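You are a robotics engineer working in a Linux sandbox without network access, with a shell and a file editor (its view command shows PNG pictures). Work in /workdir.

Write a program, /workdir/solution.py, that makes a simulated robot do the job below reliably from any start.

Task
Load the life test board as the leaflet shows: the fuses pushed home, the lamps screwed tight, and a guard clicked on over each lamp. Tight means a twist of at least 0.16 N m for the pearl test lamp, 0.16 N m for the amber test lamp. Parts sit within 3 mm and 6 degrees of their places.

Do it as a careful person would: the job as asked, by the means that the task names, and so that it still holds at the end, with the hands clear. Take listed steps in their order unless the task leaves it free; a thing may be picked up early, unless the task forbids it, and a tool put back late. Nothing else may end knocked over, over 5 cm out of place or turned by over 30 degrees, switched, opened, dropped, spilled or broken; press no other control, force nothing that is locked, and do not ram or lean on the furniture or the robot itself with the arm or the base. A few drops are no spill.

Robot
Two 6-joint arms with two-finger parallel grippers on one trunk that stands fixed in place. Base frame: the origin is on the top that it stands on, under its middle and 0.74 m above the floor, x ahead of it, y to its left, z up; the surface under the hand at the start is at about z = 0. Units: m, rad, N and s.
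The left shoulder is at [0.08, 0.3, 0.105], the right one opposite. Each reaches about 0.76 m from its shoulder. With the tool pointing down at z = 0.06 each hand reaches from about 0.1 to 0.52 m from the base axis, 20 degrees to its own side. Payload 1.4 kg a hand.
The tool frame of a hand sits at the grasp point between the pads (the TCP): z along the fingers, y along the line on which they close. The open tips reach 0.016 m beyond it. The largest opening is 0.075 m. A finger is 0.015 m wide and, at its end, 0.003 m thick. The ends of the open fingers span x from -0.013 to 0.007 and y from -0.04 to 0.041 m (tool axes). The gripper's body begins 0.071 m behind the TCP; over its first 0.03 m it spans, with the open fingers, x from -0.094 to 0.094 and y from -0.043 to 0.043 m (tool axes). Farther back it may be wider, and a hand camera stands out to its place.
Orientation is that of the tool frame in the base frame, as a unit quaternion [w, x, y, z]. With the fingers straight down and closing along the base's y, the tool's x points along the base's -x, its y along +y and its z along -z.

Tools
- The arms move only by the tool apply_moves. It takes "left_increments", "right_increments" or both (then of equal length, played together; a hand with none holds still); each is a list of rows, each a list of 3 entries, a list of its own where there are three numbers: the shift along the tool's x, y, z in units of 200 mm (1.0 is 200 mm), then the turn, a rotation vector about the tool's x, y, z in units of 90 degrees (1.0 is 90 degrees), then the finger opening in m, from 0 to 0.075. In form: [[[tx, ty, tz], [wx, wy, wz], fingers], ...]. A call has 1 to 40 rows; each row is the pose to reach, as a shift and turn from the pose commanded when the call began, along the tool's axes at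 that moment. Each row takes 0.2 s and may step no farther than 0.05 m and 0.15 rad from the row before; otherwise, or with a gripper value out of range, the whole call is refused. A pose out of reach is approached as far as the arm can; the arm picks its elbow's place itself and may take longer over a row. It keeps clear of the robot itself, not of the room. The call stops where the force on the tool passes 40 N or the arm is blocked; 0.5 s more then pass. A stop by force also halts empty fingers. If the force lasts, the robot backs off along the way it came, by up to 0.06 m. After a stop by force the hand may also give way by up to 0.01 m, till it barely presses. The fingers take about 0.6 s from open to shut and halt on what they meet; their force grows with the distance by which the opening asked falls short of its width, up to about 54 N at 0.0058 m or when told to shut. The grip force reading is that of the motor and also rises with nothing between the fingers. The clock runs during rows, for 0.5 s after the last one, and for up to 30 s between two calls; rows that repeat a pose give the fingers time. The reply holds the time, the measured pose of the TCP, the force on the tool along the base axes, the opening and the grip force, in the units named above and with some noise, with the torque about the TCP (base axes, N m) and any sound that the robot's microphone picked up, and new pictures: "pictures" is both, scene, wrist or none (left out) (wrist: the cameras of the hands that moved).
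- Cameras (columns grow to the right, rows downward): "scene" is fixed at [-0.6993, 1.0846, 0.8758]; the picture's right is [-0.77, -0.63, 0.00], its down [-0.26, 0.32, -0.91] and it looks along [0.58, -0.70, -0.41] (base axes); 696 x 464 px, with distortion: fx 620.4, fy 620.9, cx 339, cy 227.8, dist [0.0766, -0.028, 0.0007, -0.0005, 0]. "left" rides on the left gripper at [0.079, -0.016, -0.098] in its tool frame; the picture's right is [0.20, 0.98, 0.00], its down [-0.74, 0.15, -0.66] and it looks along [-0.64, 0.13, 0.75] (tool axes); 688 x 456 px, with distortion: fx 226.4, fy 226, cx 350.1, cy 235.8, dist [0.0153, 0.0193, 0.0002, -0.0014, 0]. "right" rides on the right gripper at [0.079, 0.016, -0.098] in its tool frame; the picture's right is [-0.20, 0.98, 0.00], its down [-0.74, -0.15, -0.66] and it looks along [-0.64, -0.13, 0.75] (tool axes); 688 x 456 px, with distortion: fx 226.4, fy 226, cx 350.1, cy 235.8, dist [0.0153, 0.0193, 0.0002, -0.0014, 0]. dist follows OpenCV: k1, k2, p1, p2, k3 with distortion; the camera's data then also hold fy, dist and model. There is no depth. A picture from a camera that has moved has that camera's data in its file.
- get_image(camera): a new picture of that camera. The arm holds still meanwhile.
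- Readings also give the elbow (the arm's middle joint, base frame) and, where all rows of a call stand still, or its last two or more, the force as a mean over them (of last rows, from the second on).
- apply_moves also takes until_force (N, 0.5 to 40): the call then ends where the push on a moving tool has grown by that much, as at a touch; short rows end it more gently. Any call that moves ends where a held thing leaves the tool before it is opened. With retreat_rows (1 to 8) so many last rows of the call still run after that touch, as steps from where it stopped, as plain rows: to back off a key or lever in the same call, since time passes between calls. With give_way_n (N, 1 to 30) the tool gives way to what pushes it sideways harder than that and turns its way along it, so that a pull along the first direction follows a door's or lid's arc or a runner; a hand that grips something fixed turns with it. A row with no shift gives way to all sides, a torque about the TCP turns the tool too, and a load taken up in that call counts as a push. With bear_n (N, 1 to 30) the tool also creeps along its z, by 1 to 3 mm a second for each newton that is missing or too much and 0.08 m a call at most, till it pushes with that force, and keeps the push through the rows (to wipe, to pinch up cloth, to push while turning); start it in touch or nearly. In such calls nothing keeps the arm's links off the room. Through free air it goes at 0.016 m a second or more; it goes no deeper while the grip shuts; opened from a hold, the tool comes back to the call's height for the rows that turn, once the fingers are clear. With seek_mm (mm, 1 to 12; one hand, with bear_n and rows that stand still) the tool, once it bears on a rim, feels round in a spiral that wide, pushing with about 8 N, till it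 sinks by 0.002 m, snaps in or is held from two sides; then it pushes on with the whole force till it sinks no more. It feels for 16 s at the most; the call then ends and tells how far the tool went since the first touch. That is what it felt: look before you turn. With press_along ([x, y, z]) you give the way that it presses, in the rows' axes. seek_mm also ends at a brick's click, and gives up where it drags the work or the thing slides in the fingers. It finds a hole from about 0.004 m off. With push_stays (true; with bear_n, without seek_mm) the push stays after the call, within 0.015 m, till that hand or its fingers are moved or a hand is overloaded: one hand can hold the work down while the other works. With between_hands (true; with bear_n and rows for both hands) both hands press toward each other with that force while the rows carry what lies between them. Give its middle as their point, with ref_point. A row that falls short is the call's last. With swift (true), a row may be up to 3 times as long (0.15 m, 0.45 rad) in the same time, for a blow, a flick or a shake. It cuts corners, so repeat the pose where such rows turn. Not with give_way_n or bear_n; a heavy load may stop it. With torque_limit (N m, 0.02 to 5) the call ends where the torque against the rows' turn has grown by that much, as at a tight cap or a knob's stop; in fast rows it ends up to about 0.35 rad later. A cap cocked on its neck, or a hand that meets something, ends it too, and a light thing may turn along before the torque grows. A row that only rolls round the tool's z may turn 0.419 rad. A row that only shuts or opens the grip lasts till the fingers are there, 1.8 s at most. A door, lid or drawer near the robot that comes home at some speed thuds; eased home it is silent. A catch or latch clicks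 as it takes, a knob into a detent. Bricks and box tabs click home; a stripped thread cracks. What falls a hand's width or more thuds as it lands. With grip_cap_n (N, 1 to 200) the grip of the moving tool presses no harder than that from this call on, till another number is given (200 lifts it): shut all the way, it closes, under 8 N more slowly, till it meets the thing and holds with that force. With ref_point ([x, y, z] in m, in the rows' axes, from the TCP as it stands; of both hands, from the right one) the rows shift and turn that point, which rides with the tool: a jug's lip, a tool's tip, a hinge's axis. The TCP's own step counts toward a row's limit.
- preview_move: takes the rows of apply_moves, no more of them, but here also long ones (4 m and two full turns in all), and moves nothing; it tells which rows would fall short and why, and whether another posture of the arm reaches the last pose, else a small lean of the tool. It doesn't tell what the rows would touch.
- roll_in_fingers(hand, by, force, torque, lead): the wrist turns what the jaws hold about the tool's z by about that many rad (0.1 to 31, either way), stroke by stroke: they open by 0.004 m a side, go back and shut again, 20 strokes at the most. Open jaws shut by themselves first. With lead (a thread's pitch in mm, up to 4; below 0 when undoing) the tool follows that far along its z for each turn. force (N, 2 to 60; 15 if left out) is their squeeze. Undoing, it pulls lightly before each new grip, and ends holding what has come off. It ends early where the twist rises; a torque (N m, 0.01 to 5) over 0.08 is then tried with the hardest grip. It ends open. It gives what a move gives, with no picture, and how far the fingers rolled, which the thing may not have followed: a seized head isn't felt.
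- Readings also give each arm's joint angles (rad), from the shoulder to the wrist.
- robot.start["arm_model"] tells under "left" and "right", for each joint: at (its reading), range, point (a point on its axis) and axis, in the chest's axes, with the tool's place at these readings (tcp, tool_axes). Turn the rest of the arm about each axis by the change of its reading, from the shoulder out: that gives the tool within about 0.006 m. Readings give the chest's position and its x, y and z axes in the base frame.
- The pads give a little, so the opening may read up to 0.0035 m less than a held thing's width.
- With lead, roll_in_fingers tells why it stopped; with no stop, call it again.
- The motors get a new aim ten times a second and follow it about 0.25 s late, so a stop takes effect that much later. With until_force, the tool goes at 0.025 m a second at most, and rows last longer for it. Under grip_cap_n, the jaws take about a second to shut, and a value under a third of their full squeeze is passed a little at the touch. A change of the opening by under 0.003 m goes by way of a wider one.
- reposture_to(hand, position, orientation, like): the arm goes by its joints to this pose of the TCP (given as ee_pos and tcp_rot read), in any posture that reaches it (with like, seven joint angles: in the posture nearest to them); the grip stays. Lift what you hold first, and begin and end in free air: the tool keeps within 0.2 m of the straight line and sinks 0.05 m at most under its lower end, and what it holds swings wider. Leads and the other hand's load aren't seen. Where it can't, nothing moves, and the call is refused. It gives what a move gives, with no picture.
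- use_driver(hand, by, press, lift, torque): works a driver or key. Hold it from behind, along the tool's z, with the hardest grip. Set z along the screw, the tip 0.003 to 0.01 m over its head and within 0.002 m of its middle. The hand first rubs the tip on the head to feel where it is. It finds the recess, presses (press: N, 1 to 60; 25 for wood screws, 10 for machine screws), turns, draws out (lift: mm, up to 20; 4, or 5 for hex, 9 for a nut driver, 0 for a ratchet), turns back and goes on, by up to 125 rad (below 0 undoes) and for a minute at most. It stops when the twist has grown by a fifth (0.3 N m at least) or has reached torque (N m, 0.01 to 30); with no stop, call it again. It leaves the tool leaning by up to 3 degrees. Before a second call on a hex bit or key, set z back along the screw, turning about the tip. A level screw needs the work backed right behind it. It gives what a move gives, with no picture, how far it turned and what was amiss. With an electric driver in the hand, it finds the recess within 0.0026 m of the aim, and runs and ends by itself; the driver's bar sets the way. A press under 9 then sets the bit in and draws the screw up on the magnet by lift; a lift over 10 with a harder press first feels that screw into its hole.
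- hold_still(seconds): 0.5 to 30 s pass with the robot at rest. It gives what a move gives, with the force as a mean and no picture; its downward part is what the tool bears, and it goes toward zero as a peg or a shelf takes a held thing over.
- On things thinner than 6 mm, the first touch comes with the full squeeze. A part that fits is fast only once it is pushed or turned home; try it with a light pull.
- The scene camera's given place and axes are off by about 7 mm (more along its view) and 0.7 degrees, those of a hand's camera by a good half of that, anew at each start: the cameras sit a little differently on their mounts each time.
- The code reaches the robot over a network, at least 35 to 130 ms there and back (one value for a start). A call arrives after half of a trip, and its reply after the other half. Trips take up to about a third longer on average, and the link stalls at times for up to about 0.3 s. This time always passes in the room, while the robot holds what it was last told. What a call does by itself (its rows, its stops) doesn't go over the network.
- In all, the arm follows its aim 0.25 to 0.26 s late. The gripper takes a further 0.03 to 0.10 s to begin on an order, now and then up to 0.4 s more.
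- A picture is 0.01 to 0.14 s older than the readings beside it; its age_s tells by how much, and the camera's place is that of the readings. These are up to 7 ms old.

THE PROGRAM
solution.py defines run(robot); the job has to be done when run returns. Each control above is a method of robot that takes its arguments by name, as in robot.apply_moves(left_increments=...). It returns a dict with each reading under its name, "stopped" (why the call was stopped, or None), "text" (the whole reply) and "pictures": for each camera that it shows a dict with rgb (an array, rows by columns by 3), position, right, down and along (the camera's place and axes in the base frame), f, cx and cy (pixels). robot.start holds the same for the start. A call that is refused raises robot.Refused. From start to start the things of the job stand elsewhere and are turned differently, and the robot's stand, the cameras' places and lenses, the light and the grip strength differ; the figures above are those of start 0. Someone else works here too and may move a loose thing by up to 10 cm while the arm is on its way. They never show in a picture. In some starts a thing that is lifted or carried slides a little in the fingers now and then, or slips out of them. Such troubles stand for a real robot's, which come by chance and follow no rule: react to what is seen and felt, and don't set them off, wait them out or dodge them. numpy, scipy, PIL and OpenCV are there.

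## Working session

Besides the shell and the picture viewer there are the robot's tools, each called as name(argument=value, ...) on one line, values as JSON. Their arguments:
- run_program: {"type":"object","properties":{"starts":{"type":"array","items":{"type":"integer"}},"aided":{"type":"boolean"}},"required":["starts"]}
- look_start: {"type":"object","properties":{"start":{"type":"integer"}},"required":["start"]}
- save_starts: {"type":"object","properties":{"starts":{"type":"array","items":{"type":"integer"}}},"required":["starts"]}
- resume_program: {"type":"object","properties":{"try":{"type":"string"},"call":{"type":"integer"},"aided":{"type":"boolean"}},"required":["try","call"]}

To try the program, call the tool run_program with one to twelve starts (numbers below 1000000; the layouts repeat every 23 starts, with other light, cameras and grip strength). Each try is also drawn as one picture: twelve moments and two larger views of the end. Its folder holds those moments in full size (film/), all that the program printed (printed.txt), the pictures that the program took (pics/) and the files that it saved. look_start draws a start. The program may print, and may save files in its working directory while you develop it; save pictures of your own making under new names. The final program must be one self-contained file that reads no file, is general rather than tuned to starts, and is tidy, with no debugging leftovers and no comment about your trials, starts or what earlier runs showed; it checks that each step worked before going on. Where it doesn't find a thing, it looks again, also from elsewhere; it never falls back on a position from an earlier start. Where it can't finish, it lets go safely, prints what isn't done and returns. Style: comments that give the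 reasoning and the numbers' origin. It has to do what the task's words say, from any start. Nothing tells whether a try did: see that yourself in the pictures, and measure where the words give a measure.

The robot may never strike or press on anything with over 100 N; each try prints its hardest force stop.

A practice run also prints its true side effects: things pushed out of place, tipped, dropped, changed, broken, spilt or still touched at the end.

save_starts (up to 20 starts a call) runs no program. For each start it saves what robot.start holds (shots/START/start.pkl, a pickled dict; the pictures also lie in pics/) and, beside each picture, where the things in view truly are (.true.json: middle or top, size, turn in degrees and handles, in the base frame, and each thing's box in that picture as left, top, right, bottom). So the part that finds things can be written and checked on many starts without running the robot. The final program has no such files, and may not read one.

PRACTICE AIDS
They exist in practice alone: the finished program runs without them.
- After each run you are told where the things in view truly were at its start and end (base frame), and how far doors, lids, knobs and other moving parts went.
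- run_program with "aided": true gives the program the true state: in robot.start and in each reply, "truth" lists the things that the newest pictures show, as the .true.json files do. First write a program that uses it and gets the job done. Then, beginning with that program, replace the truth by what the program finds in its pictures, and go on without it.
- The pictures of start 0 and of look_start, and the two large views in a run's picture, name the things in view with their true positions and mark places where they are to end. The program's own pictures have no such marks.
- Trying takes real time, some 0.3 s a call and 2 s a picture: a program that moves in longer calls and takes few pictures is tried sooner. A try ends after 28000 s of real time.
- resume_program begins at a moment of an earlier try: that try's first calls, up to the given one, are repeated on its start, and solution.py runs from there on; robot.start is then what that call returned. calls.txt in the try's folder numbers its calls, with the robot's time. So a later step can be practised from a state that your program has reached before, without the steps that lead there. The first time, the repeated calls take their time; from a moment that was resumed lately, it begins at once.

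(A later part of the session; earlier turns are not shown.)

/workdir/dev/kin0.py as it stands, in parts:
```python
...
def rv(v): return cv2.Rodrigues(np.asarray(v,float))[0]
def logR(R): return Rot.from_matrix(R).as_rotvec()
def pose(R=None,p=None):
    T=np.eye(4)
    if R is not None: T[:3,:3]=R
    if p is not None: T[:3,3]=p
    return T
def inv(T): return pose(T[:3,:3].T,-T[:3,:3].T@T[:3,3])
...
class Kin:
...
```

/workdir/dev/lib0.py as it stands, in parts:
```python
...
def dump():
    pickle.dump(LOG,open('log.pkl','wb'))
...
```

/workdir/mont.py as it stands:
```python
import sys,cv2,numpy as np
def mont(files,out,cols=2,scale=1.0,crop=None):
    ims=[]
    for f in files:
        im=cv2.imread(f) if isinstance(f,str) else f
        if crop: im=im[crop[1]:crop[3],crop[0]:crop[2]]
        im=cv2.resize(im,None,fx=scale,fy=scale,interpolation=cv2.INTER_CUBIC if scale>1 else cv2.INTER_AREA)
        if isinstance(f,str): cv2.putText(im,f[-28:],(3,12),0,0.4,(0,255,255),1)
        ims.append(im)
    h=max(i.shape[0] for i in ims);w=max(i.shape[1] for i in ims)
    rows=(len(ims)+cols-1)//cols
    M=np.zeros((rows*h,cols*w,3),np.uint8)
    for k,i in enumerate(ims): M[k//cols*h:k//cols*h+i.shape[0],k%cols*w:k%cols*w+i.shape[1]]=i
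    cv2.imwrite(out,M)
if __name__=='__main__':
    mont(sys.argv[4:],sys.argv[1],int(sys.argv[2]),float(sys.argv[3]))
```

```bash
cd /workdir; ls runs/004_start1 runs/004_start1/pics; cut -c1-420 runs/004_start1/printed.txt; cat runs/004_start1/calls.txt | cut -c1-200 | head; python3 mont.py tmp/a.png 3 1 $(ls runs/004_start1/pics/*right.png | sed -n 2,10p);  python3 mont.py tmp/b.png 3 1 $(ls runs/004_start1/pics/*right.png | sed -n 11,22p)
```

```text
runs/004_start1:
calls.txt
film
film.png
log.pkl
pics
printed.txt
solution.py

runs/004_start1/pics:
000_left.json
000_left.png
000_right.json
000_right.png
000_scene.json
000_scene.png
001_right.json
001_right.png
004_right.json
004_right.png
005_right.json
005_right.png
006_right.json
006_right.png
008_right.json
008_right.png
009_right.json
009_right.png
010_right.json
010_right.png
011_right.json
011_right.png
012_right.json
012_right.png
014_right.json
014_right.png
015_right.json
015_right.png
016_right.json
016_right.png
018_right.json
018_right.png
019_right.json
019_right.png
020_right.json
020_right.png
022_right.json
022_right.png
023_right.json
023_right.png
024_right.json
024_right.png
026_right.json
026_right.png
027_right.json
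027_right.png
028_scene.json
028_scene.png
t 1.2 right cmd [ 0.36 -0.29  0.19] err mm [-1.7 -1.5  0.1] deg [0.5 1.1 0.4] F [1.3, -0.2, 1.9] [0.0, 0.0, 0.03] 0.075 None
time_s: 1.2
left_ee_pos: [0.3971, 0.2933, 0.1285]
left_tcp_rot: [-0.004, -0.002, 1.0, -0.007]
left_ft_force: [-0.3, -0.7, -0.2]
left_torque: [0.02, -0.02, -0.02]
left_grip_width: 0.075
left_gripper_force: 0.0
left_joint angles: [0.012, 0.438, 0.0, 1.278, 1.435, 1.557, 0.014]
left_elbow: [0.192, 0.2981, 0.344]
right_ee_pos: [0.3583, -0.2915, 0.1901]
right_tcp_rot: [0.121, -0.003, 0.993, 0.005]
right_ft_force: [1.3, -0.2, 1.9]
right_torque: [0.0, 0.0, 0.03]
right_grip_width: 0.075
right_gripper_force: 0.1
right_joint angles: [0.023, 0.075, 0.0, 1.475, 1.349, 1.566, 0.017]
right_elbow: [0.1, -0.299, 0.3678]
right joints allow a turn about the tool's z of: [2.094, -2.094]
chest position: [-0.0, -0.0003, 0.1051]
chest axes: [[1.0, 0.0, 0.0], [0.0, 1.0, 0.0], [0.0, 0.0, 1.0]]
dict_keys(['stopped', 'text', 'time_s', 'left_ee_pos', 'left_tcp_rot', 'left_ft_force', 'left_torque', 'left_grip_width', 'left_gripper_force', 'left_joint angles', 'left_elbow', 'right_ee_pos', 'right_tcp_rot', 'right_ft_force', 'right_torque', 'right_grip_width', 'right_gripper_force', 'right_joint angles', 'right_elbow', "right joints allow a turn about the tool's z of", 'chest position', 'chest axes', 'truth', 'p
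{'stopped': None, 'text': 'right hand would fall short: row 1 (row 1: joint 4 at its end (1 is at the shoulder); short by 0.15 m and 0.0 rad; no clear posture reaches the last pose from here)', 'right hand would fall short': 'row 1 (row 1: joint 4 at its end (1 is at the shoulder); short by 0.15 m and 0.0 rad; no clear posture reaches the last pose from here)', 'truth': [{'name': 'red fuse', 'centre': [0.139, -0.059,
{'stopped': None, 'text': 'every row is in reach', 'every row is in reach': '', 'truth': [{'name': 'red fuse', 'centre': [0.139, -0.059, 0.023], 'size': [0.03, 0.014, 0.036], 'yaw': -82.0, 'tilt': 0, 'foot_top_z': [0.005, 0.041]}, {'name': 'blue fuse', 'centre': [0.153, -0.154, 0.023], 'size': [0.03, 0.014, 0.036], 'yaw': -82.0, 'tilt': 0, 'foot_top_z': [0.005, 0.041]}, {'name': 'red fuse', 'centre': [0.146, -0.106, 
t 3.0 right cmd [ 0.3  -0.17  0.22] err mm [ 6.2  0.2 -4.6] deg [ 0.1  0.4 -1. ] F [0.8, 0.1, -0.1] [-0.03, -0.05, -0.04] 0.075 None
t 4.6 right cmd [ 0.28 -0.1   0.18] err mm [ 1.8 -5.7  0.1] deg [-0.7 -1.2  2.3] F [-0.6, -1.6, -2.0] [-0.04, -0.05, 0.02] 0.075 None
t 5.7 right cmd [ 0.28 -0.1   0.14] err mm [2.9 0.6 2.2] deg [ 1.3 -1.   0.5] F [-0.7, 0.4, -0.5] [-0.04, 0.05, 0.05] 0.075 None
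t 6.7 right cmd [ 0.3 -0.1  0.1] err mm [-4.2  1.   7.6] deg [ 0.2  0.5 -0.3] F [0.7, 1.1, 0.5] [-0.02, 0.04, -0.03] 0.075 None
t 7.7 right cmd [ 0.34 -0.12  0.1 ] err mm [-2.9  2.4  0.9] deg [ 0.6 -0.5 -0.9] F [-1.9, -0.7, -0.5] [0.03, 0.0, -0.03] 0.075 None
t 8.9 right cmd [ 0.34 -0.2   0.09] err mm [-1.   2.1 -3.5] deg [-0.5  1.5 -1.3] F [2.4, 0.6, 1.4] [0.03, 0.02, -0.05] 0.075 None
t 10.1 right cmd [ 0.28 -0.2   0.08] err mm [-0.5 -3.  -1.2] deg [-0.5  1.5  0.7] F [2.1, 0.5, 0.7] [-0.01, -0.05, 0.04] 0.075 None
t 12.3 right cmd [ 0.3  -0.18  0.09] err mm [-1.8 -1.5 -1.8] deg [ 0.4 -0.4 -2. ] F [-1.2, -0.8, -0.7] [0.02, -0.04, -0.03] 0.075 None
t 14.3 right cmd [ 0.3  -0.15  0.09] err mm [-1.8 -0.5 -0.6] deg [ 0.5 -0.2 -2.6] F [-1.1, -0.9, -0.6] [0.01, -0.03, -0.01] 0.075 None
t 15.5 right cmd [ 0.28 -0.08  0.09] err mm [ 0.7 -1.2 -0.8] deg [ 0.8 -0.3  1.3] F [-0.7, -1.8, -0.5] [0.0, -0.03, 0.03] 0.075 None
t 17.4 right cmd [ 0.28 -0.1   0.1 ] err mm [ 2.1  3.5 -2.3] deg [ 0.3  0.1 -2. ] F [1.5, 1.1, -0.1] [0.01, 0.05, 0.03] 0.075 None
t 19.2 right cmd [ 0.2 -0.1  0.1] err mm [ 3.7  3.1 -2. ] deg [-0.1  0.6  2.6] F [1.5, 1.2, 0.8] [0.02, 0.0, 0.03] 0.075 None
t 20.7 right cmd [ 0.28 -0.15  0.16] err mm [-3.1  4.5 -2. ] deg [ 1.1 -1.  -1.3] F [-1.0, -1.2, -1.3] [0.07, 0.02, -0.04] 0.075 None
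t 24.1 right cmd [ 0.28 -0.15  0.16] err mm [ 1.8  2.3 -1.1] deg [ 0.3 -0.3  2.7] F [0.7, 0.2, 1.0] [0.0, -0.03, 0.02] 0.075 None
t 26.3 right cmd [ 0.3 -0.2  0.1] err mm [-3.4  0.7 -1.3] deg [-0.6  1.5  2.5] F [1.6, 0.2, 1.3] [0.02, 0.0, 0.02] 0.075 None
t 28.6 right cmd [ 0.19 -0.13  0.08] err mm [0.8 0.3 0.3] deg [-0.3  0.9 -1.7] F [0.9, 0.6, 1.2] [-0.03, -0.01, 0.0] 0.075 None
t 30.0 right cmd [ 0.3  -0.13  0.12] err mm [ 0.4  3.3 -1.8] deg [ 1.  -1.4 -1. ] F [-1.9, -0.1, -1.1] [0.03, 0.05, -0.02] 0.075 None
t 31.2 right cmd [ 0.3   -0.12   0.085] err mm [ 2.2  0.1 -4.2] deg [-0.7 -2.2 -0.1] F [-2.5, -1.9, -1.4] [-0.05, 0.01, -0.01] 0.075 None
t 33.4 right cmd [ 0.3  -0.15  0.26] err mm [-7.   1.  -9.2] deg [-0.7  2.9  0.9] F [-1.3, 0.1, -1.1] [-0.01, -0.01, 0.02] 0.075 None
[{'name': 'red fuse', 'centre': [0.139, -0.059, 0.023], 'size': [0.03, 0.014, 0.036], 'yaw': -82.0, 'tilt': 0, 'foot_top_z': [0.005, 0.041]}, {'name': 'blue fuse', 'centre': [0.153, -0.154, 0.023], 'size': [0.03, 0.014, 0.036], 'yaw': -82.0, 'tilt': 0, 'foot_top_z': [0.005, 0.041]}, {'name': 'red fuse', 'centre': [0.146, -0.106, 0.023], 'size': [0.03, 0.014, 0.036], 'yaw': -82.0, 'tilt': 0, 'foot_top_z': [0.005, 0.04
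taken dict_keys(['stopped', 'text', 'taken', 'truth', 'pictures'])
[{'name': 'red fuse', 'centre': [0.139, -0.059, 0.023], 'size': [0.03, 0.014, 0.036], 'yaw': -82.0, 'tilt': 0, 'foot_top_z': [0.005, 0.041]}, {'name': 'blue fuse', 'centre': [0.153, -0.154, 0.023], 'size': [0.03, 0.014, 0.036], 'yaw': -82.0, 'tilt': 0, 'foot_top_z': [0.005, 0.041]}, {'name': 'red fuse', 'centre': [0.146, -0.106, 0.023], 'size': [0.03, 0.014, 0.036], 'yaw': -82.0, 'tilt': 0, 'foot_top_z': [0.005, 0.04
1 1.2 s apply_moves
2 1.3 s preview_move
3 1.4 s preview_move
4 3.0 s apply_moves
5 4.6 s apply_moves
6 5.7 s apply_moves
7 6.7 s apply_moves
8 7.7 s apply_moves
9 8.9 s apply_moves
10 10.1 s apply_moves
```

View /workdir/tmp/a.png

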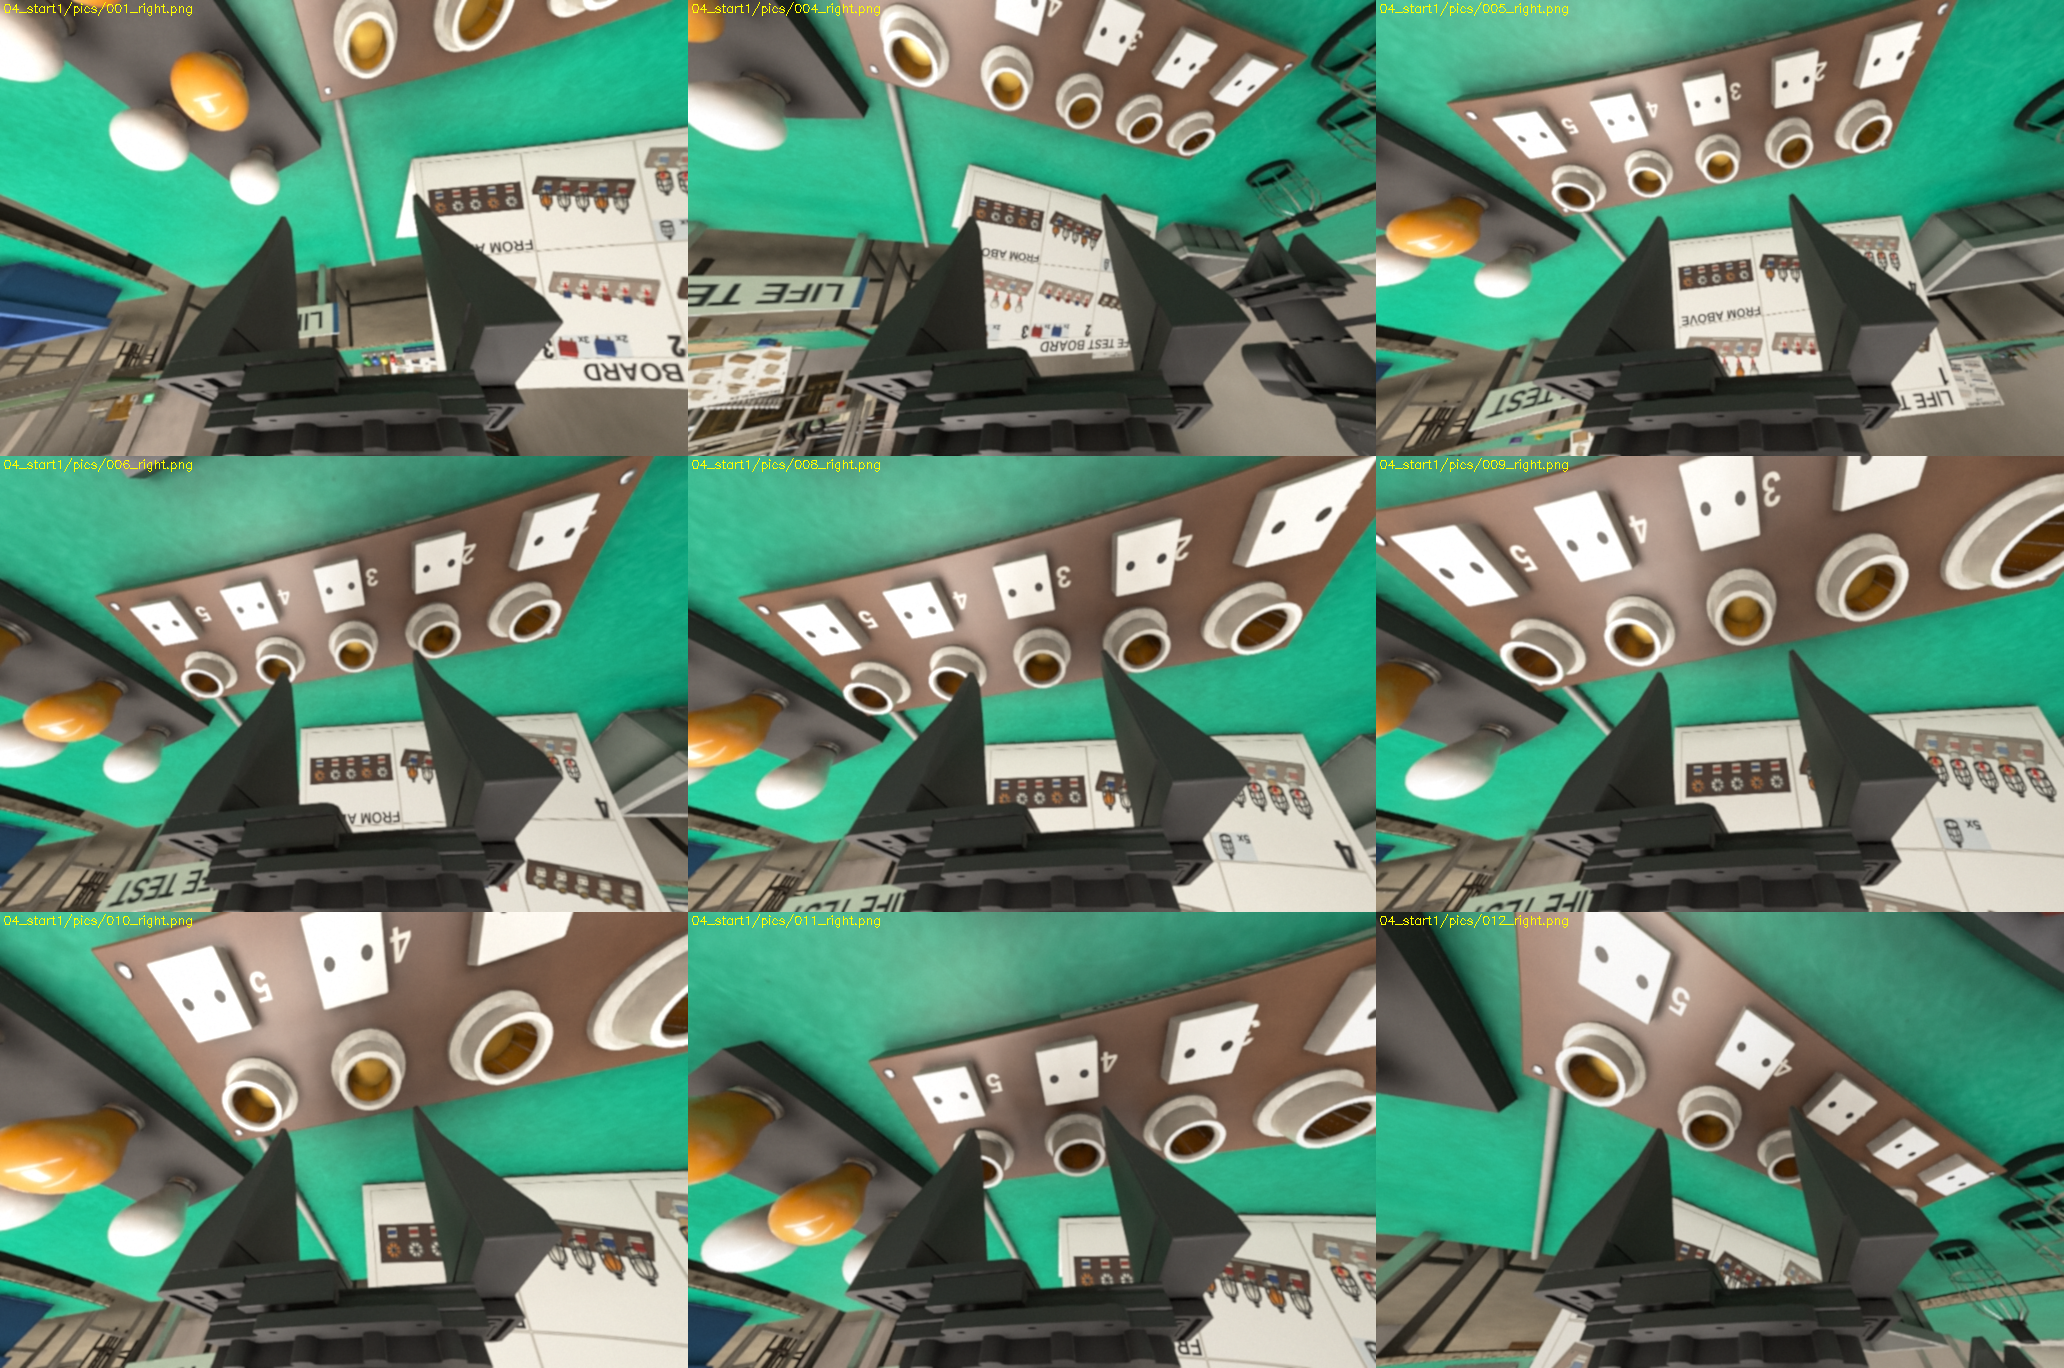

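View /workdir/tmp/b.png

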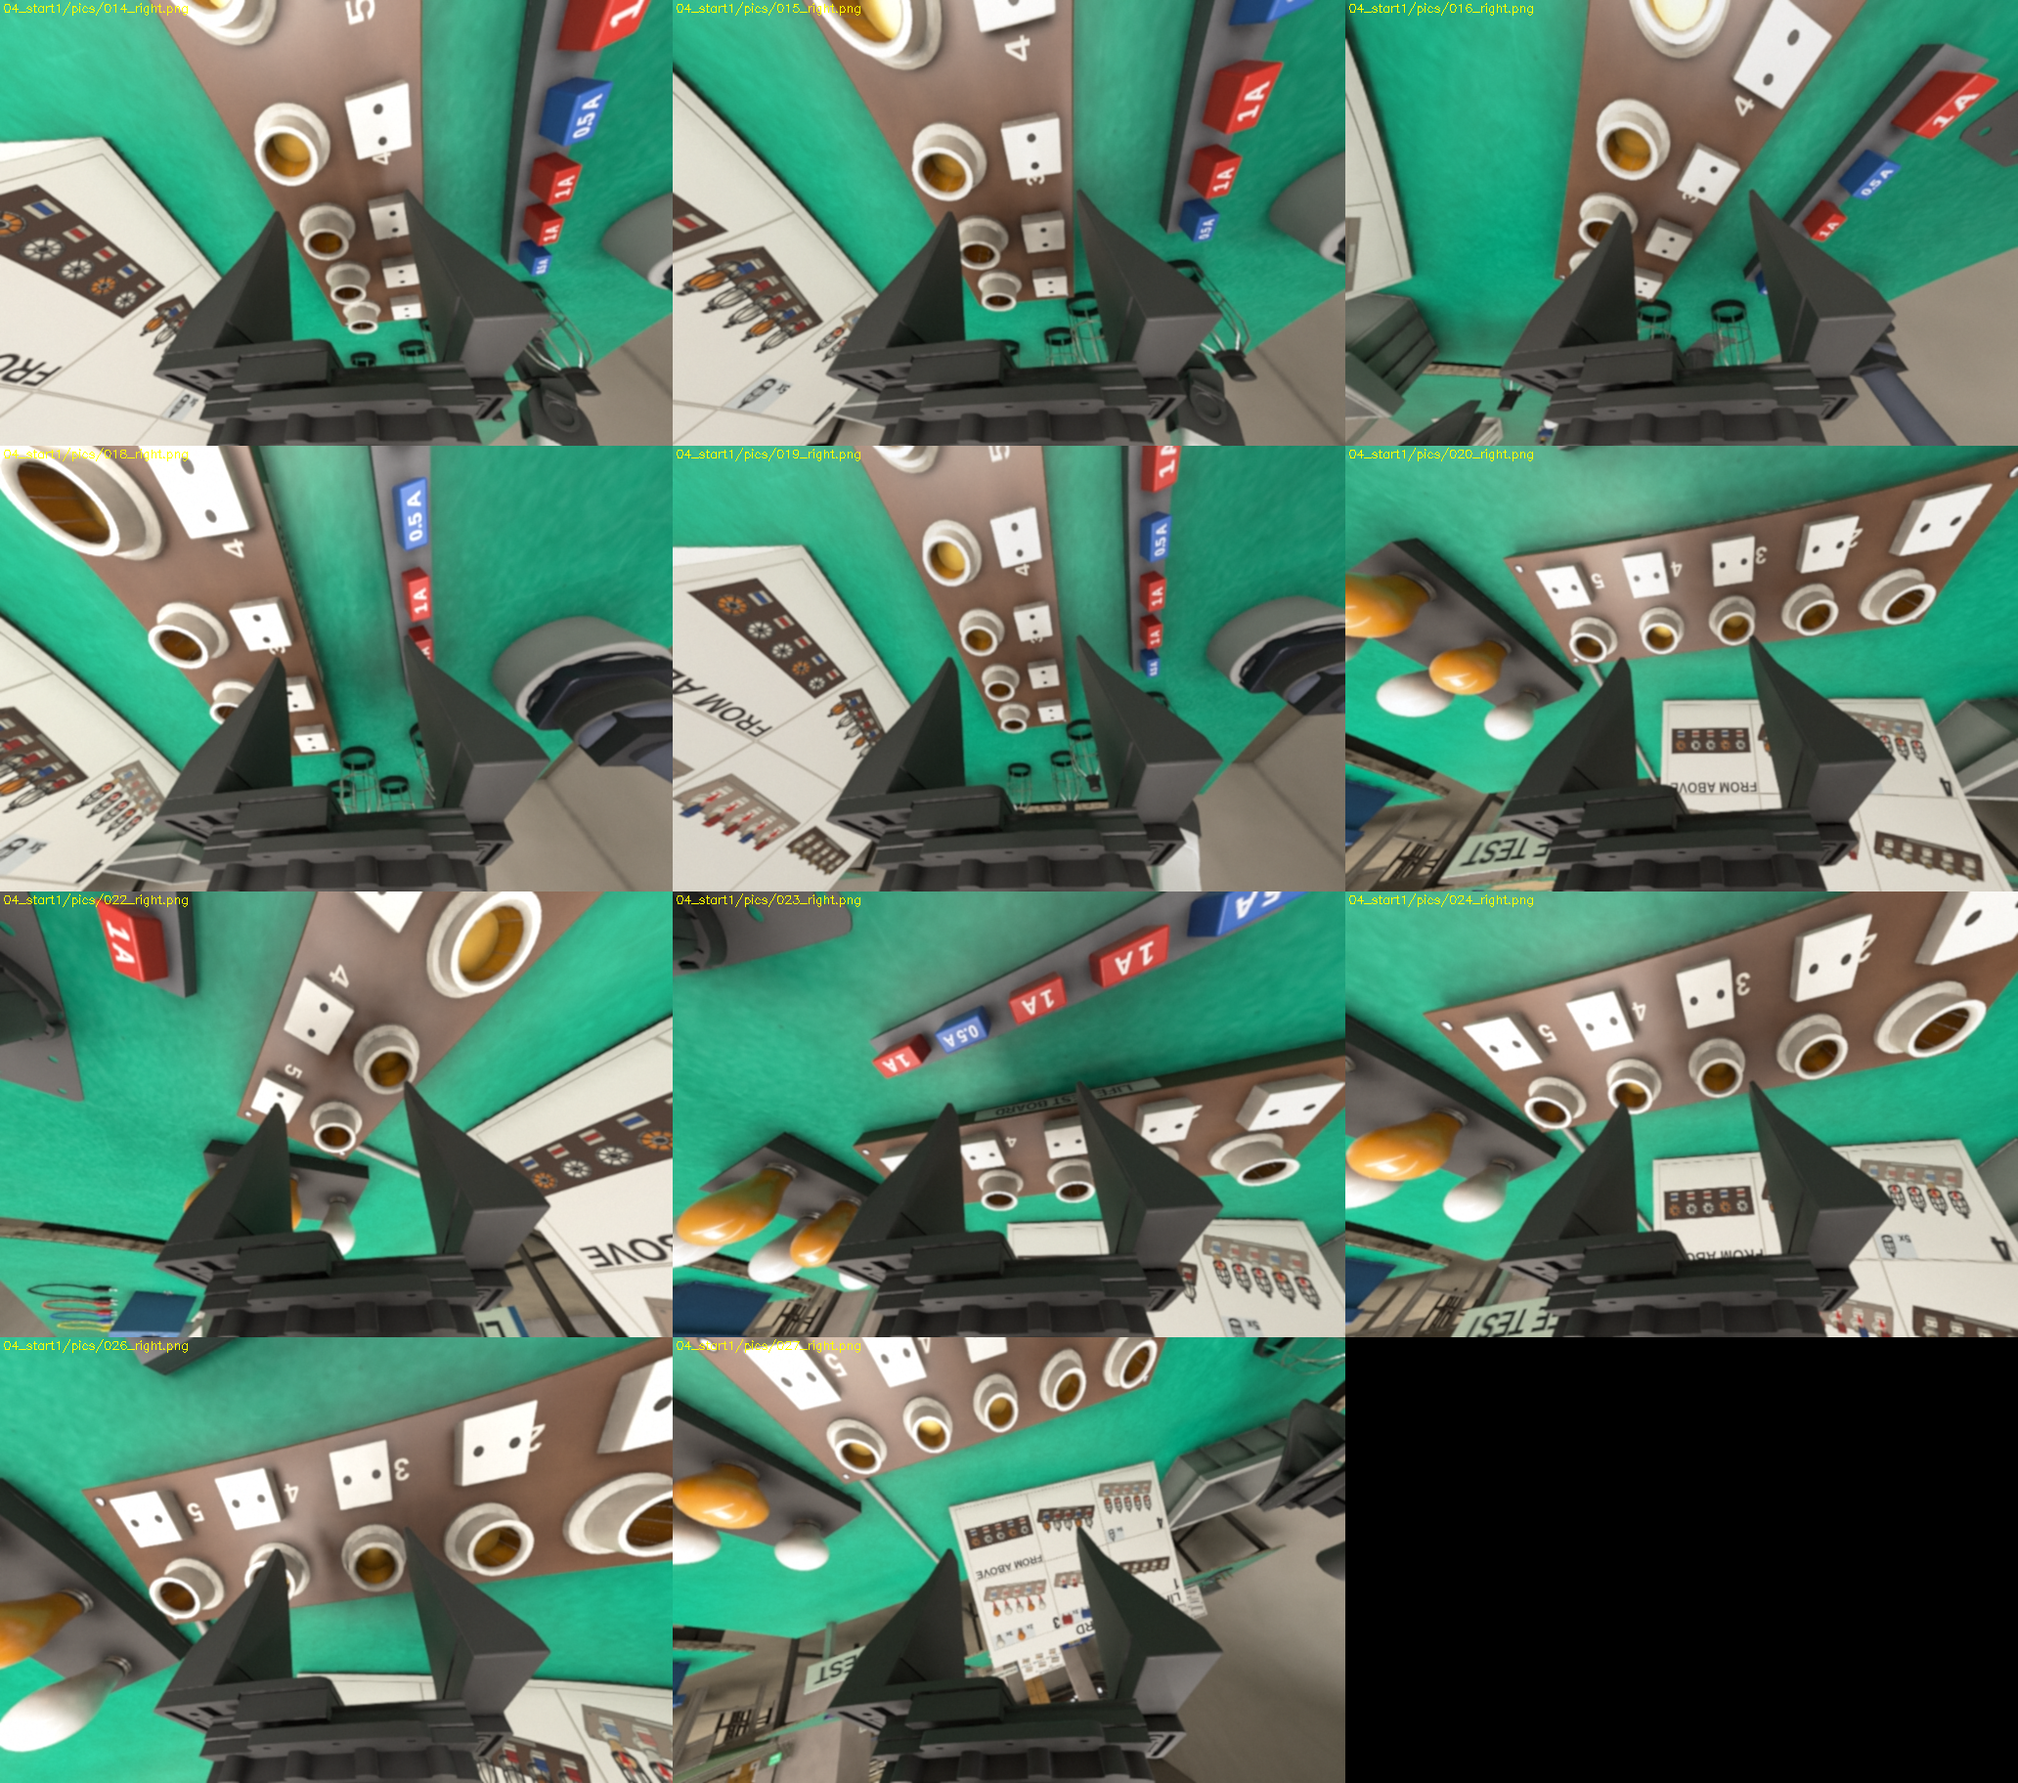

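```bash
cd /workdir/dev; cat > cam0.py <<'E'
from kin0 import *
class Cam:
    def __init__(s,p):
        s.rgb=np.asarray(p['rgb']); s.f=np.array([p['f'],p.get('fy',p['f'])]); s.c=np.array([p['cx'],p['cy']]); s.d=np.array(p.get('dist',np.zeros(5)),float)
        u,_,vt=np.linalg.svd(np.c_[p['right'],p['down'],p['along']]); s.T=pose(u@vt,p['position'])
        s.K=np.array([[s.f[0],0,s.c[0]],[0,s.f[1],s.c[1]],[0,0,1]])
    def px(s,Pc):
        z=np.maximum(Pc[...,2],1e-3); x=Pc[...,0]/z; y=Pc[...,1]/z; r2=np.minimum(x*x+y*y,6); k1,k2,p1,p2,k3=s.d
        g=1+r2*(k1+r2*(k2+r2*k3))
        return np.stack([x*g+2*p1*x*y+p2*(r2+2*x*x),y*g+p1*(r2+2*y*y)+2*p2*x*y],-1)*s.f+s.c
    def proj(s,P,T=None):
        T=s.T if T is None else T
        return s.px((np.asarray(P,float)-T[:3,3])@T[:3,:3])
    def rays(s,uv):
        n=cv2.undistortPointsIter(np.asarray(uv,float).reshape(-1,1,2),s.K,s.d,None,None,(3,30,1e-6))[:,0]
        return np.c_[n,np.ones(len(n))]
    def hit(s,uv,z,T=None):
        T=s.T if T is None else T
        d=s.rays(uv)@T[:3,:3].T
        return T[:3,3]+d*((z-T[2,3])/d[:,2])[:,None]
    def ortho(s,x0,x1,y0,y1,z,res=0.0005,T=None):
        X,Y=np.meshgrid(np.arange(x1,x0,-res),np.arange(y1,y0,-res),indexing='ij')
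        uv=s.proj(np.stack([X,Y,np.full_like(X,z)],-1),T).astype(np.float32)
        return cv2.remap(s.rgb,uv[...,0],uv[...,1],cv2.INTER_CUBIC)
def save(f,im): cv2.imwrite(f,np.ascontiguousarray(im[...,::-1]))
def views(run,h):
    L=pickle.load(open(run+'/log.pkl','rb')); out=[]; last={}
    for name,kw,r,cmd in L:
        last={**last,**r}
        if h in (r.get('pictures') or {}):
            c=Cam(r['pictures'][h]); c.r=last; c.q=np.array(last[h+'_joint angles'])[Kin.J]; c.cmd=cmd[h]
            c.tool=pose(Rot.from_quat(last[h+'_tcp_rot'],scalar_first=True).as_matrix(),last[h+'_ee_pos']); out.append(c)
    return out
E
python3 - <<'E'
from cam0 import *
V=views('../runs/004_start1','right')
ims=[]
for i in (4,15):
    im=V[i].ortho(0.18,0.42,-0.36,0.16,0.025,0.0004).copy()
    for x in np.arange(0.2,0.42,0.02): cv2.putText(im,'%.2f'%x,(0,int((0.42-x)/0.0004)),0,0.4,(255,255,0))
    for y in np.arange(-0.34,0.16,0.04): cv2.putText(im,'|%.2f'%y,(int((0.16-y)/0.0004),12),0,0.4,(255,255,0))
    ims.append(im)
save('../tmp/a.png',np.vstack(ims))
for c in V[:8]: print((inv(c.tool)@c.T)[:3].ravel())
E
```

```text
[-0.2008 -0.7386 -0.6436  0.0774  0.9796 -0.1522 -0.131   0.0166 -0.0012 -0.6567  0.7541 -0.0986]
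[-0.2015 -0.7386 -0.6433  0.0771  0.9795 -0.1528 -0.1314  0.0166 -0.0013 -0.6566  0.7542 -0.0979]
[-0.2027 -0.7381 -0.6436  0.0772  0.9792 -0.1548 -0.1309  0.016  -0.003  -0.6567  0.7541 -0.0983]
[-0.2041 -0.7389 -0.6422  0.0772  0.979  -0.155  -0.1327  0.017  -0.0015 -0.6558  0.7549 -0.0983]
[-0.2014 -0.7396 -0.6422  0.0772  0.9795 -0.1534 -0.1305  0.0168 -0.002  -0.6553  0.7553 -0.0988]
[-0.1998 -0.7382 -0.6443  0.0773  0.9798 -0.1511 -0.1307  0.0167 -0.0008 -0.6574  0.7535 -0.0983]
[-0.2008 -0.7385 -0.6437  0.0775  0.9796 -0.1522 -0.1309  0.0165 -0.0013 -0.6568  0.754  -0.0989]
[-0.2015 -0.7389 -0.6429  0.0774  0.9795 -0.1529 -0.1312  0.0166 -0.0013 -0.6562  0.7546 -0.0988]
```

View /workdir/tmp/a.png

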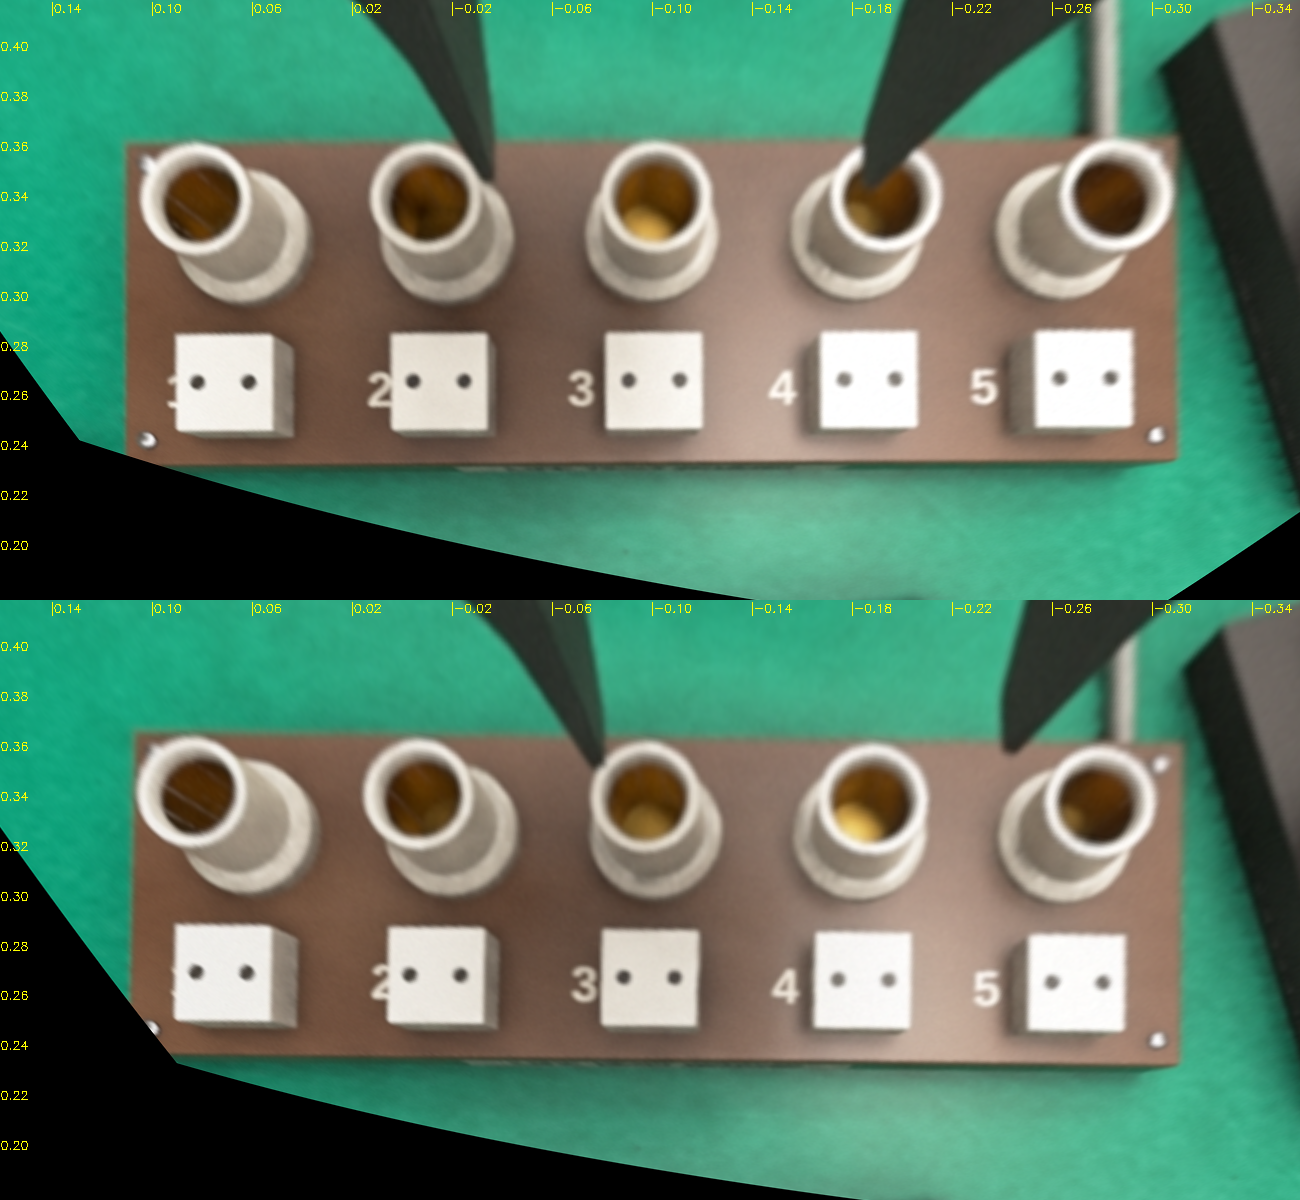

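```bash
cd /workdir/dev; cat > fit0.py <<'E'
from cam0 import *
from scipy.optimize import least_squares
from scipy.ndimage import gaussian_filter1d
LUM=np.array([.33,.34,.33]); NOTGREEN=np.array([1,-1,0.]); BLUE=np.array([0,0,1.])
def seg(a,b,out,col,n,trim=0.12):
    a,b=np.array(a,float),np.array(b,float); t=np.linspace(trim,1-trim,n)[:,None]; d=(b-a)/np.linalg.norm(b-a)
    return np.c_[a+t*(b-a),np.tile(np.r_[d,out,col],(n,1))]
def arc(c,r,col,n,a0=0,a1=2*np.pi,sign=1):
    a=a0+(a1-a0)*(np.arange(n)+.5)/n; o=np.c_[np.cos(a),np.sin(a),0*a]
    return np.c_[np.array(c)+r*o,np.c_[-o[:,1],o[:,0],0*a],sign*o,np.tile(col,(n,1))]
def search(cam,E,T,reach,mask=None,thr=4):
    u=cam.proj(E[:,:3],T); t=cam.proj(E[:,:3]+1e-4*E[:,3:6],T)-u; o=cam.proj(E[:,:3]+1e-4*E[:,6:9],T)-u
    t/=np.linalg.norm(t,axis=1)[:,None]+1e-12; n=np.c_[t[:,1],-t[:,0]]; n*=np.sign((n*o).sum(1))[:,None]
    s=np.arange(-reach-2,reach+2.01,0.5); H,W=cam.rgb.shape[:2]
    img=cam.rgb.astype(np.float32); prof=0
    for k in(-1,0,1):
        xy=(u[:,None]+s[None,:,None]*n[:,None]+k*0.8*t[:,None]).astype(np.float32)
        prof=prof+cv2.remap(img,xy[...,0],xy[...,1],cv2.INTER_LINEAR,borderMode=cv2.BORDER_REPLICATE)/3
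    g=-gaussian_filter1d((prof*E[:,None,9:12]).sum(2),1.4,axis=1,order=1)*2
    pk=(g[:,1:-1]>=g[:,:-2])&(g[:,1:-1]>g[:,2:])&(np.abs(s[1:-1])<=reach)
    sc=np.where(pk,g[:,1:-1],0)*np.exp(-0.5*(s[1:-1]/reach)**2)
    j=sc.argmax(1)+1; i=np.arange(len(E)); a,b,c=g[i,j-1],g[i,j],g[i,j+1]
    off=s[j]+0.25*(a-c)/np.minimum(a-2*b+c,-1e-6)
    z=(E[:,:3]-T[:3,3])@T[:3,2]
    ok=(sc.max(1)>0)&(b>thr)&(z>0.02)&(u[:,0]>3)&(u[:,0]<W-4)&(u[:,1]>3)&(u[:,1]<H-4)
    if mask is not None: ok&=~mask[np.clip(u[:,1],0,H-1).astype(int),np.clip(u[:,0],0,W-1).astype(int)]
    return ok,u+np.where(ok,off,0)[:,None]*n,n,b
def draw(cam,E,T,ok=None,S=2,im=None,col=(255,0,255)):
    if im is None: im=cv2.resize(cam.rgb,None,fx=S,fy=S,interpolation=cv2.INTER_CUBIC)
    for k,p in enumerate(cam.proj(E[:,:3],T)):
        if np.abs(p).max()<3000: cv2.circle(im,tuple(np.round(((p+.5)*S-.5)*16).astype(int).tolist()),16,col if ok is None or ok[k] else (0,0,255),-1,cv2.LINE_AA,4)
    return im
def se3(x): return pose(rv(x[3:]),x[:3])
E
cat > ba_board.py <<'E'
from fit0 import *
import sys
V=views('../runs/004_start1','right')[1:]
S=dict(L=.21,W=.065,H=.022,p=.082,fx=-.034,fa=.0185,fb=.0185,fz=.035,hy=.0097,hr=.003,sx=.028,sz=.048,ro=.0195,ri=.014,riz=.045,rf=.026,fz2=.028,y0=0)
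names=list(S)
def model(S,eye):
    g=type('G',(),S);E=[]
    for sg in(1,-1):
        for a,b,o,n in[([sg*g.W,-g.L+g.y0,g.H],[sg*g.W,g.L+g.y0,g.H],[sg,0,0],40),([-g.W,sg*g.L+g.y0,g.H],[g.W,sg*g.L+g.y0,g.H],[0,sg,0],14)]:
            vis=np.dot(eye-np.array([sg*.065,sg*.21,0]),o)
            if vis<-0.005: E.append(seg(a,b,o,NOTGREEN,n,0.03))
            elif vis>0.04: E.append(seg(a,b,o,LUM,n,0.03))
    for k in range(-2,3):
        y=k*g.p
        for sg in(1,-1):
            E.append(seg([g.fx+sg*g.fa,y-g.fb,g.fz],[g.fx+sg*g.fa,y+g.fb,g.fz],[sg,0,0],LUM,6))
            E.append(seg([g.fx-g.fa,y+sg*g.fb,g.fz],[g.fx+g.fa,y+sg*g.fb,g.fz],[0,sg,0],LUM,6))
            E.append(arc([g.fx,y+sg*g.hy,g.fz],g.hr,-LUM,8))
        E.append(arc([g.sx,y,g.sz],g.ro,LUM,24))
        a=np.arctan2(k*.082-eye[1],.028-eye[0])
        E.append(arc([g.sx,y,g.riz],g.ri,-BLUE,12,a-1.5,a+1.5))
        E.append(arc([g.sx,y,g.fz2],g.rf,LUM,12,a+1.4,a+2*np.pi-1.4))
    return np.vstack(E)
B=pose(None,[0.298,-0.10,0])
Ts=[inv(B)@c.T for c in V]; T0=list(Ts)
dark=np.max([c.rgb.max(2) for c in V],0)<110; dark[:180]=0; dark[330:]=1
mask=cv2.dilate(dark.astype(np.uint8),np.ones((13,13)))>0
def fitpose(c,T,E,reaches):
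    for reach in reaches:
        ok,m,n,b=search(c,E,T,reach,mask)
        f=lambda x:np.r_[((c.proj(E[ok,:3],T@se3(x))-m[ok])*n[ok]).sum(1),x*20]
        r=least_squares(f,np.zeros(6),loss='cauchy',f_scale=reach/5); T=T@se3(r.x)
    return T,ok,r.fun
for i,c in enumerate(V): Ts[i],ok,f=fitpose(c,Ts[i],model(S,T0[i][:3,3]),[14,10,8,6,4])
free=[n for n in names if n not in('p','H')]
for it in range(5):
    obs=[search(c,model(S,T0[i][:3,3]),Ts[i],[4,3,3,2,2][it],mask) for i,c in enumerate(V)]
    for inner in range(3):
        rows=[];res=[]
        for i,c in enumerate(V):
            ok,m,n,b=obs[i]
            f=lambda S,T:((c.proj(model(S,T0[i][:3,3])[ok,:3],T)-m[ok])*n[ok]).sum(1)
            r=f(S,Ts[i]); J=np.zeros((len(r),len(free)+6*len(V)))
            for k,nm in enumerate(free): J[:,k]=(f({**S,nm:S[nm]+1e-6},Ts[i])-r)/1e-6
            for k in range(6): J[:,len(free)+6*i+k]=(f(S,Ts[i]@se3(np.eye(6)[k]*1e-6))-r)/1e-6
            rows.append(J);res.append(r)
        J=np.vstack(rows);r=np.concatenate(res);w=1/(1+(r/0.5)**2)
        x=-np.linalg.solve(J.T@(J*w[:,None]),J.T@(w*r))
        for k,nm in enumerate(free): S[nm]+=x[k]
        for i in range(len(V)): Ts[i]=Ts[i]@se3(x[len(free)+6*i:][:6])
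    print(np.median(np.abs(r)),len(r))
print({k:round(float(v)*1000,2) for k,v in S.items()})
pickle.dump((S,Ts),open('../tmp/ba.pkl','wb'))
for i,c in enumerate(V):
    Tt=B@Ts[i]@inv(c.T)@c.tool
    print(i,((Tt[:3,3]-c.tool[:3,3])*1e3).round(1),np.degrees(logR(Tt[:3,:3]@c.tool[:3,:3].T)).round(2),c.q, (c.q-0)[0]*0)
save('../tmp/a.png',np.vstack([np.hstack([draw(V[i],model(S,T0[i][:3,3]),Ts[i],obs[i][0])[:640] for i in p]) for p in((5,),(9,))]))
E
python3 ba_board.py
```

```text
0.13975037504123022 7305
0.13469577737800212 7360
0.13428583835699112 7359
0.1330859280647957 7310
0.1332398054446573 7310
{'L': 214.91, 'W': 66.26, 'H': 22.0, 'p': 82.0, 'fx': -36.74, 'fa': 18.46, 'fb': 18.5, 'fz': 36.53, 'hy': 9.74, 'hr': 2.65, 'sx': 24.78, 'sz': 50.03, 'ro': 19.67, 'ri': 14.6, 'riz': 46.55, 'rf': 26.4, 'fz2': 27.24, 'y0': 0.01}
0 [-2.3 -4.2  3.5] [ 0.55 -0.08 -0.07] [0.023 0.075 1.475 1.349 1.566 0.017] 0.0
1 [-4.7 -1.3  3.7] [-0.02 -0.08 -0.35] [ 0.482 -0.068  1.522  1.342  1.559 -0.019] 0.0
2 [-4.3 -0.3  3.2] [-0.24 -0.1   0.18] [0.63  0.075 1.518 1.367 1.559 0.59 ] 0.0
3 [-3.8  0.5  1.5] [ 0.05 -0.06 -0.25] [0.642 0.213 1.518 1.382 1.562 0.634] 0.0
4 [-5.2  1.2  1. ] [-0.07  0.12  0.02] [0.62  0.281 1.574 1.29  1.564 0.623] 0.0
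5 [-3.7  1.6  0.3] [ 0.1  -0.04 -0.17] [0.513 0.363 1.489 1.278 1.567 0.529] 0.0
6 [-3.2 -0.5  0.9] [ 0.21 -0.05 -0.21] [0.304 0.286 1.655 1.227 1.571 0.326] 0.0
7 [-3.6 -2.7  0.7] [ 0.21 -0.02 -0.21] [0.354 0.077 1.936 1.155 1.569 0.34 ] 0.0
8 [-4.5 -1.6  0.2] [ 0.21 -0.22 -0.56] [ 0.499  0.14   1.82   1.171  1.567 -0.25 ] 0.0
9 [-5.5 -2.2 -0.5] [ 0.31 -0.13 -0.61] [ 0.675  0.141  1.815  1.178  1.566 -0.852] 0.0
10 [-4.9 -1.1 -1.8] [ 0.08 -0.15  0.02] [ 0.871  0.264  1.667  1.199  1.566 -0.723] 0.0
11 [-6.1 -1.2 -1.3] [ 0.01  0.19 -0.58] [ 0.881  0.138  1.785  1.215  1.566 -1.353] 0.0
12 [-7.2 -0.6 -1.6] [-0.29  0.02  0.3 ] [ 1.045  0.061  1.871  1.216  1.564 -0.571] 0.0
13 [-7.2  1.5  0.3] [ 0.35 -0.12 -0.2 ] [ 0.737  0.066  1.621  1.426  1.567 -0.81 ] 0.0
14 [-4.9  0.9  2. ] [ 0.1  -0.11  0.68] [0.525 0.134 1.545 1.454 1.569 0.476] 0.0
15 [-3.7 -1.6  1.5] [ 0.39 -0.11  0.35] [0.251 0.044 1.888 1.239 1.573 1.082] 0.0
16 [-6.2 -0.9 -0.7] [-0.25  0.08 -0.47] [ 0.764 -0.079  2.08   1.155  1.564  0.794] 0.0
17 [-4.   1.5  1. ] [ 0.14 -0.26 -0.07] [0.545 0.202 1.625 1.285 1.567 0.56 ] 0.0
18 [-2.   1.1 -0.9] [ 0.13 -0.7  -0.22] [0.497 0.525 1.433 1.464 1.435 0.482] 0.0
19 [-6.6  1.6  4.2] [-0.15  0.41  0.5 ] [ 0.478 -0.159  1.492  1.335  1.532  0.476] 0.0
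```

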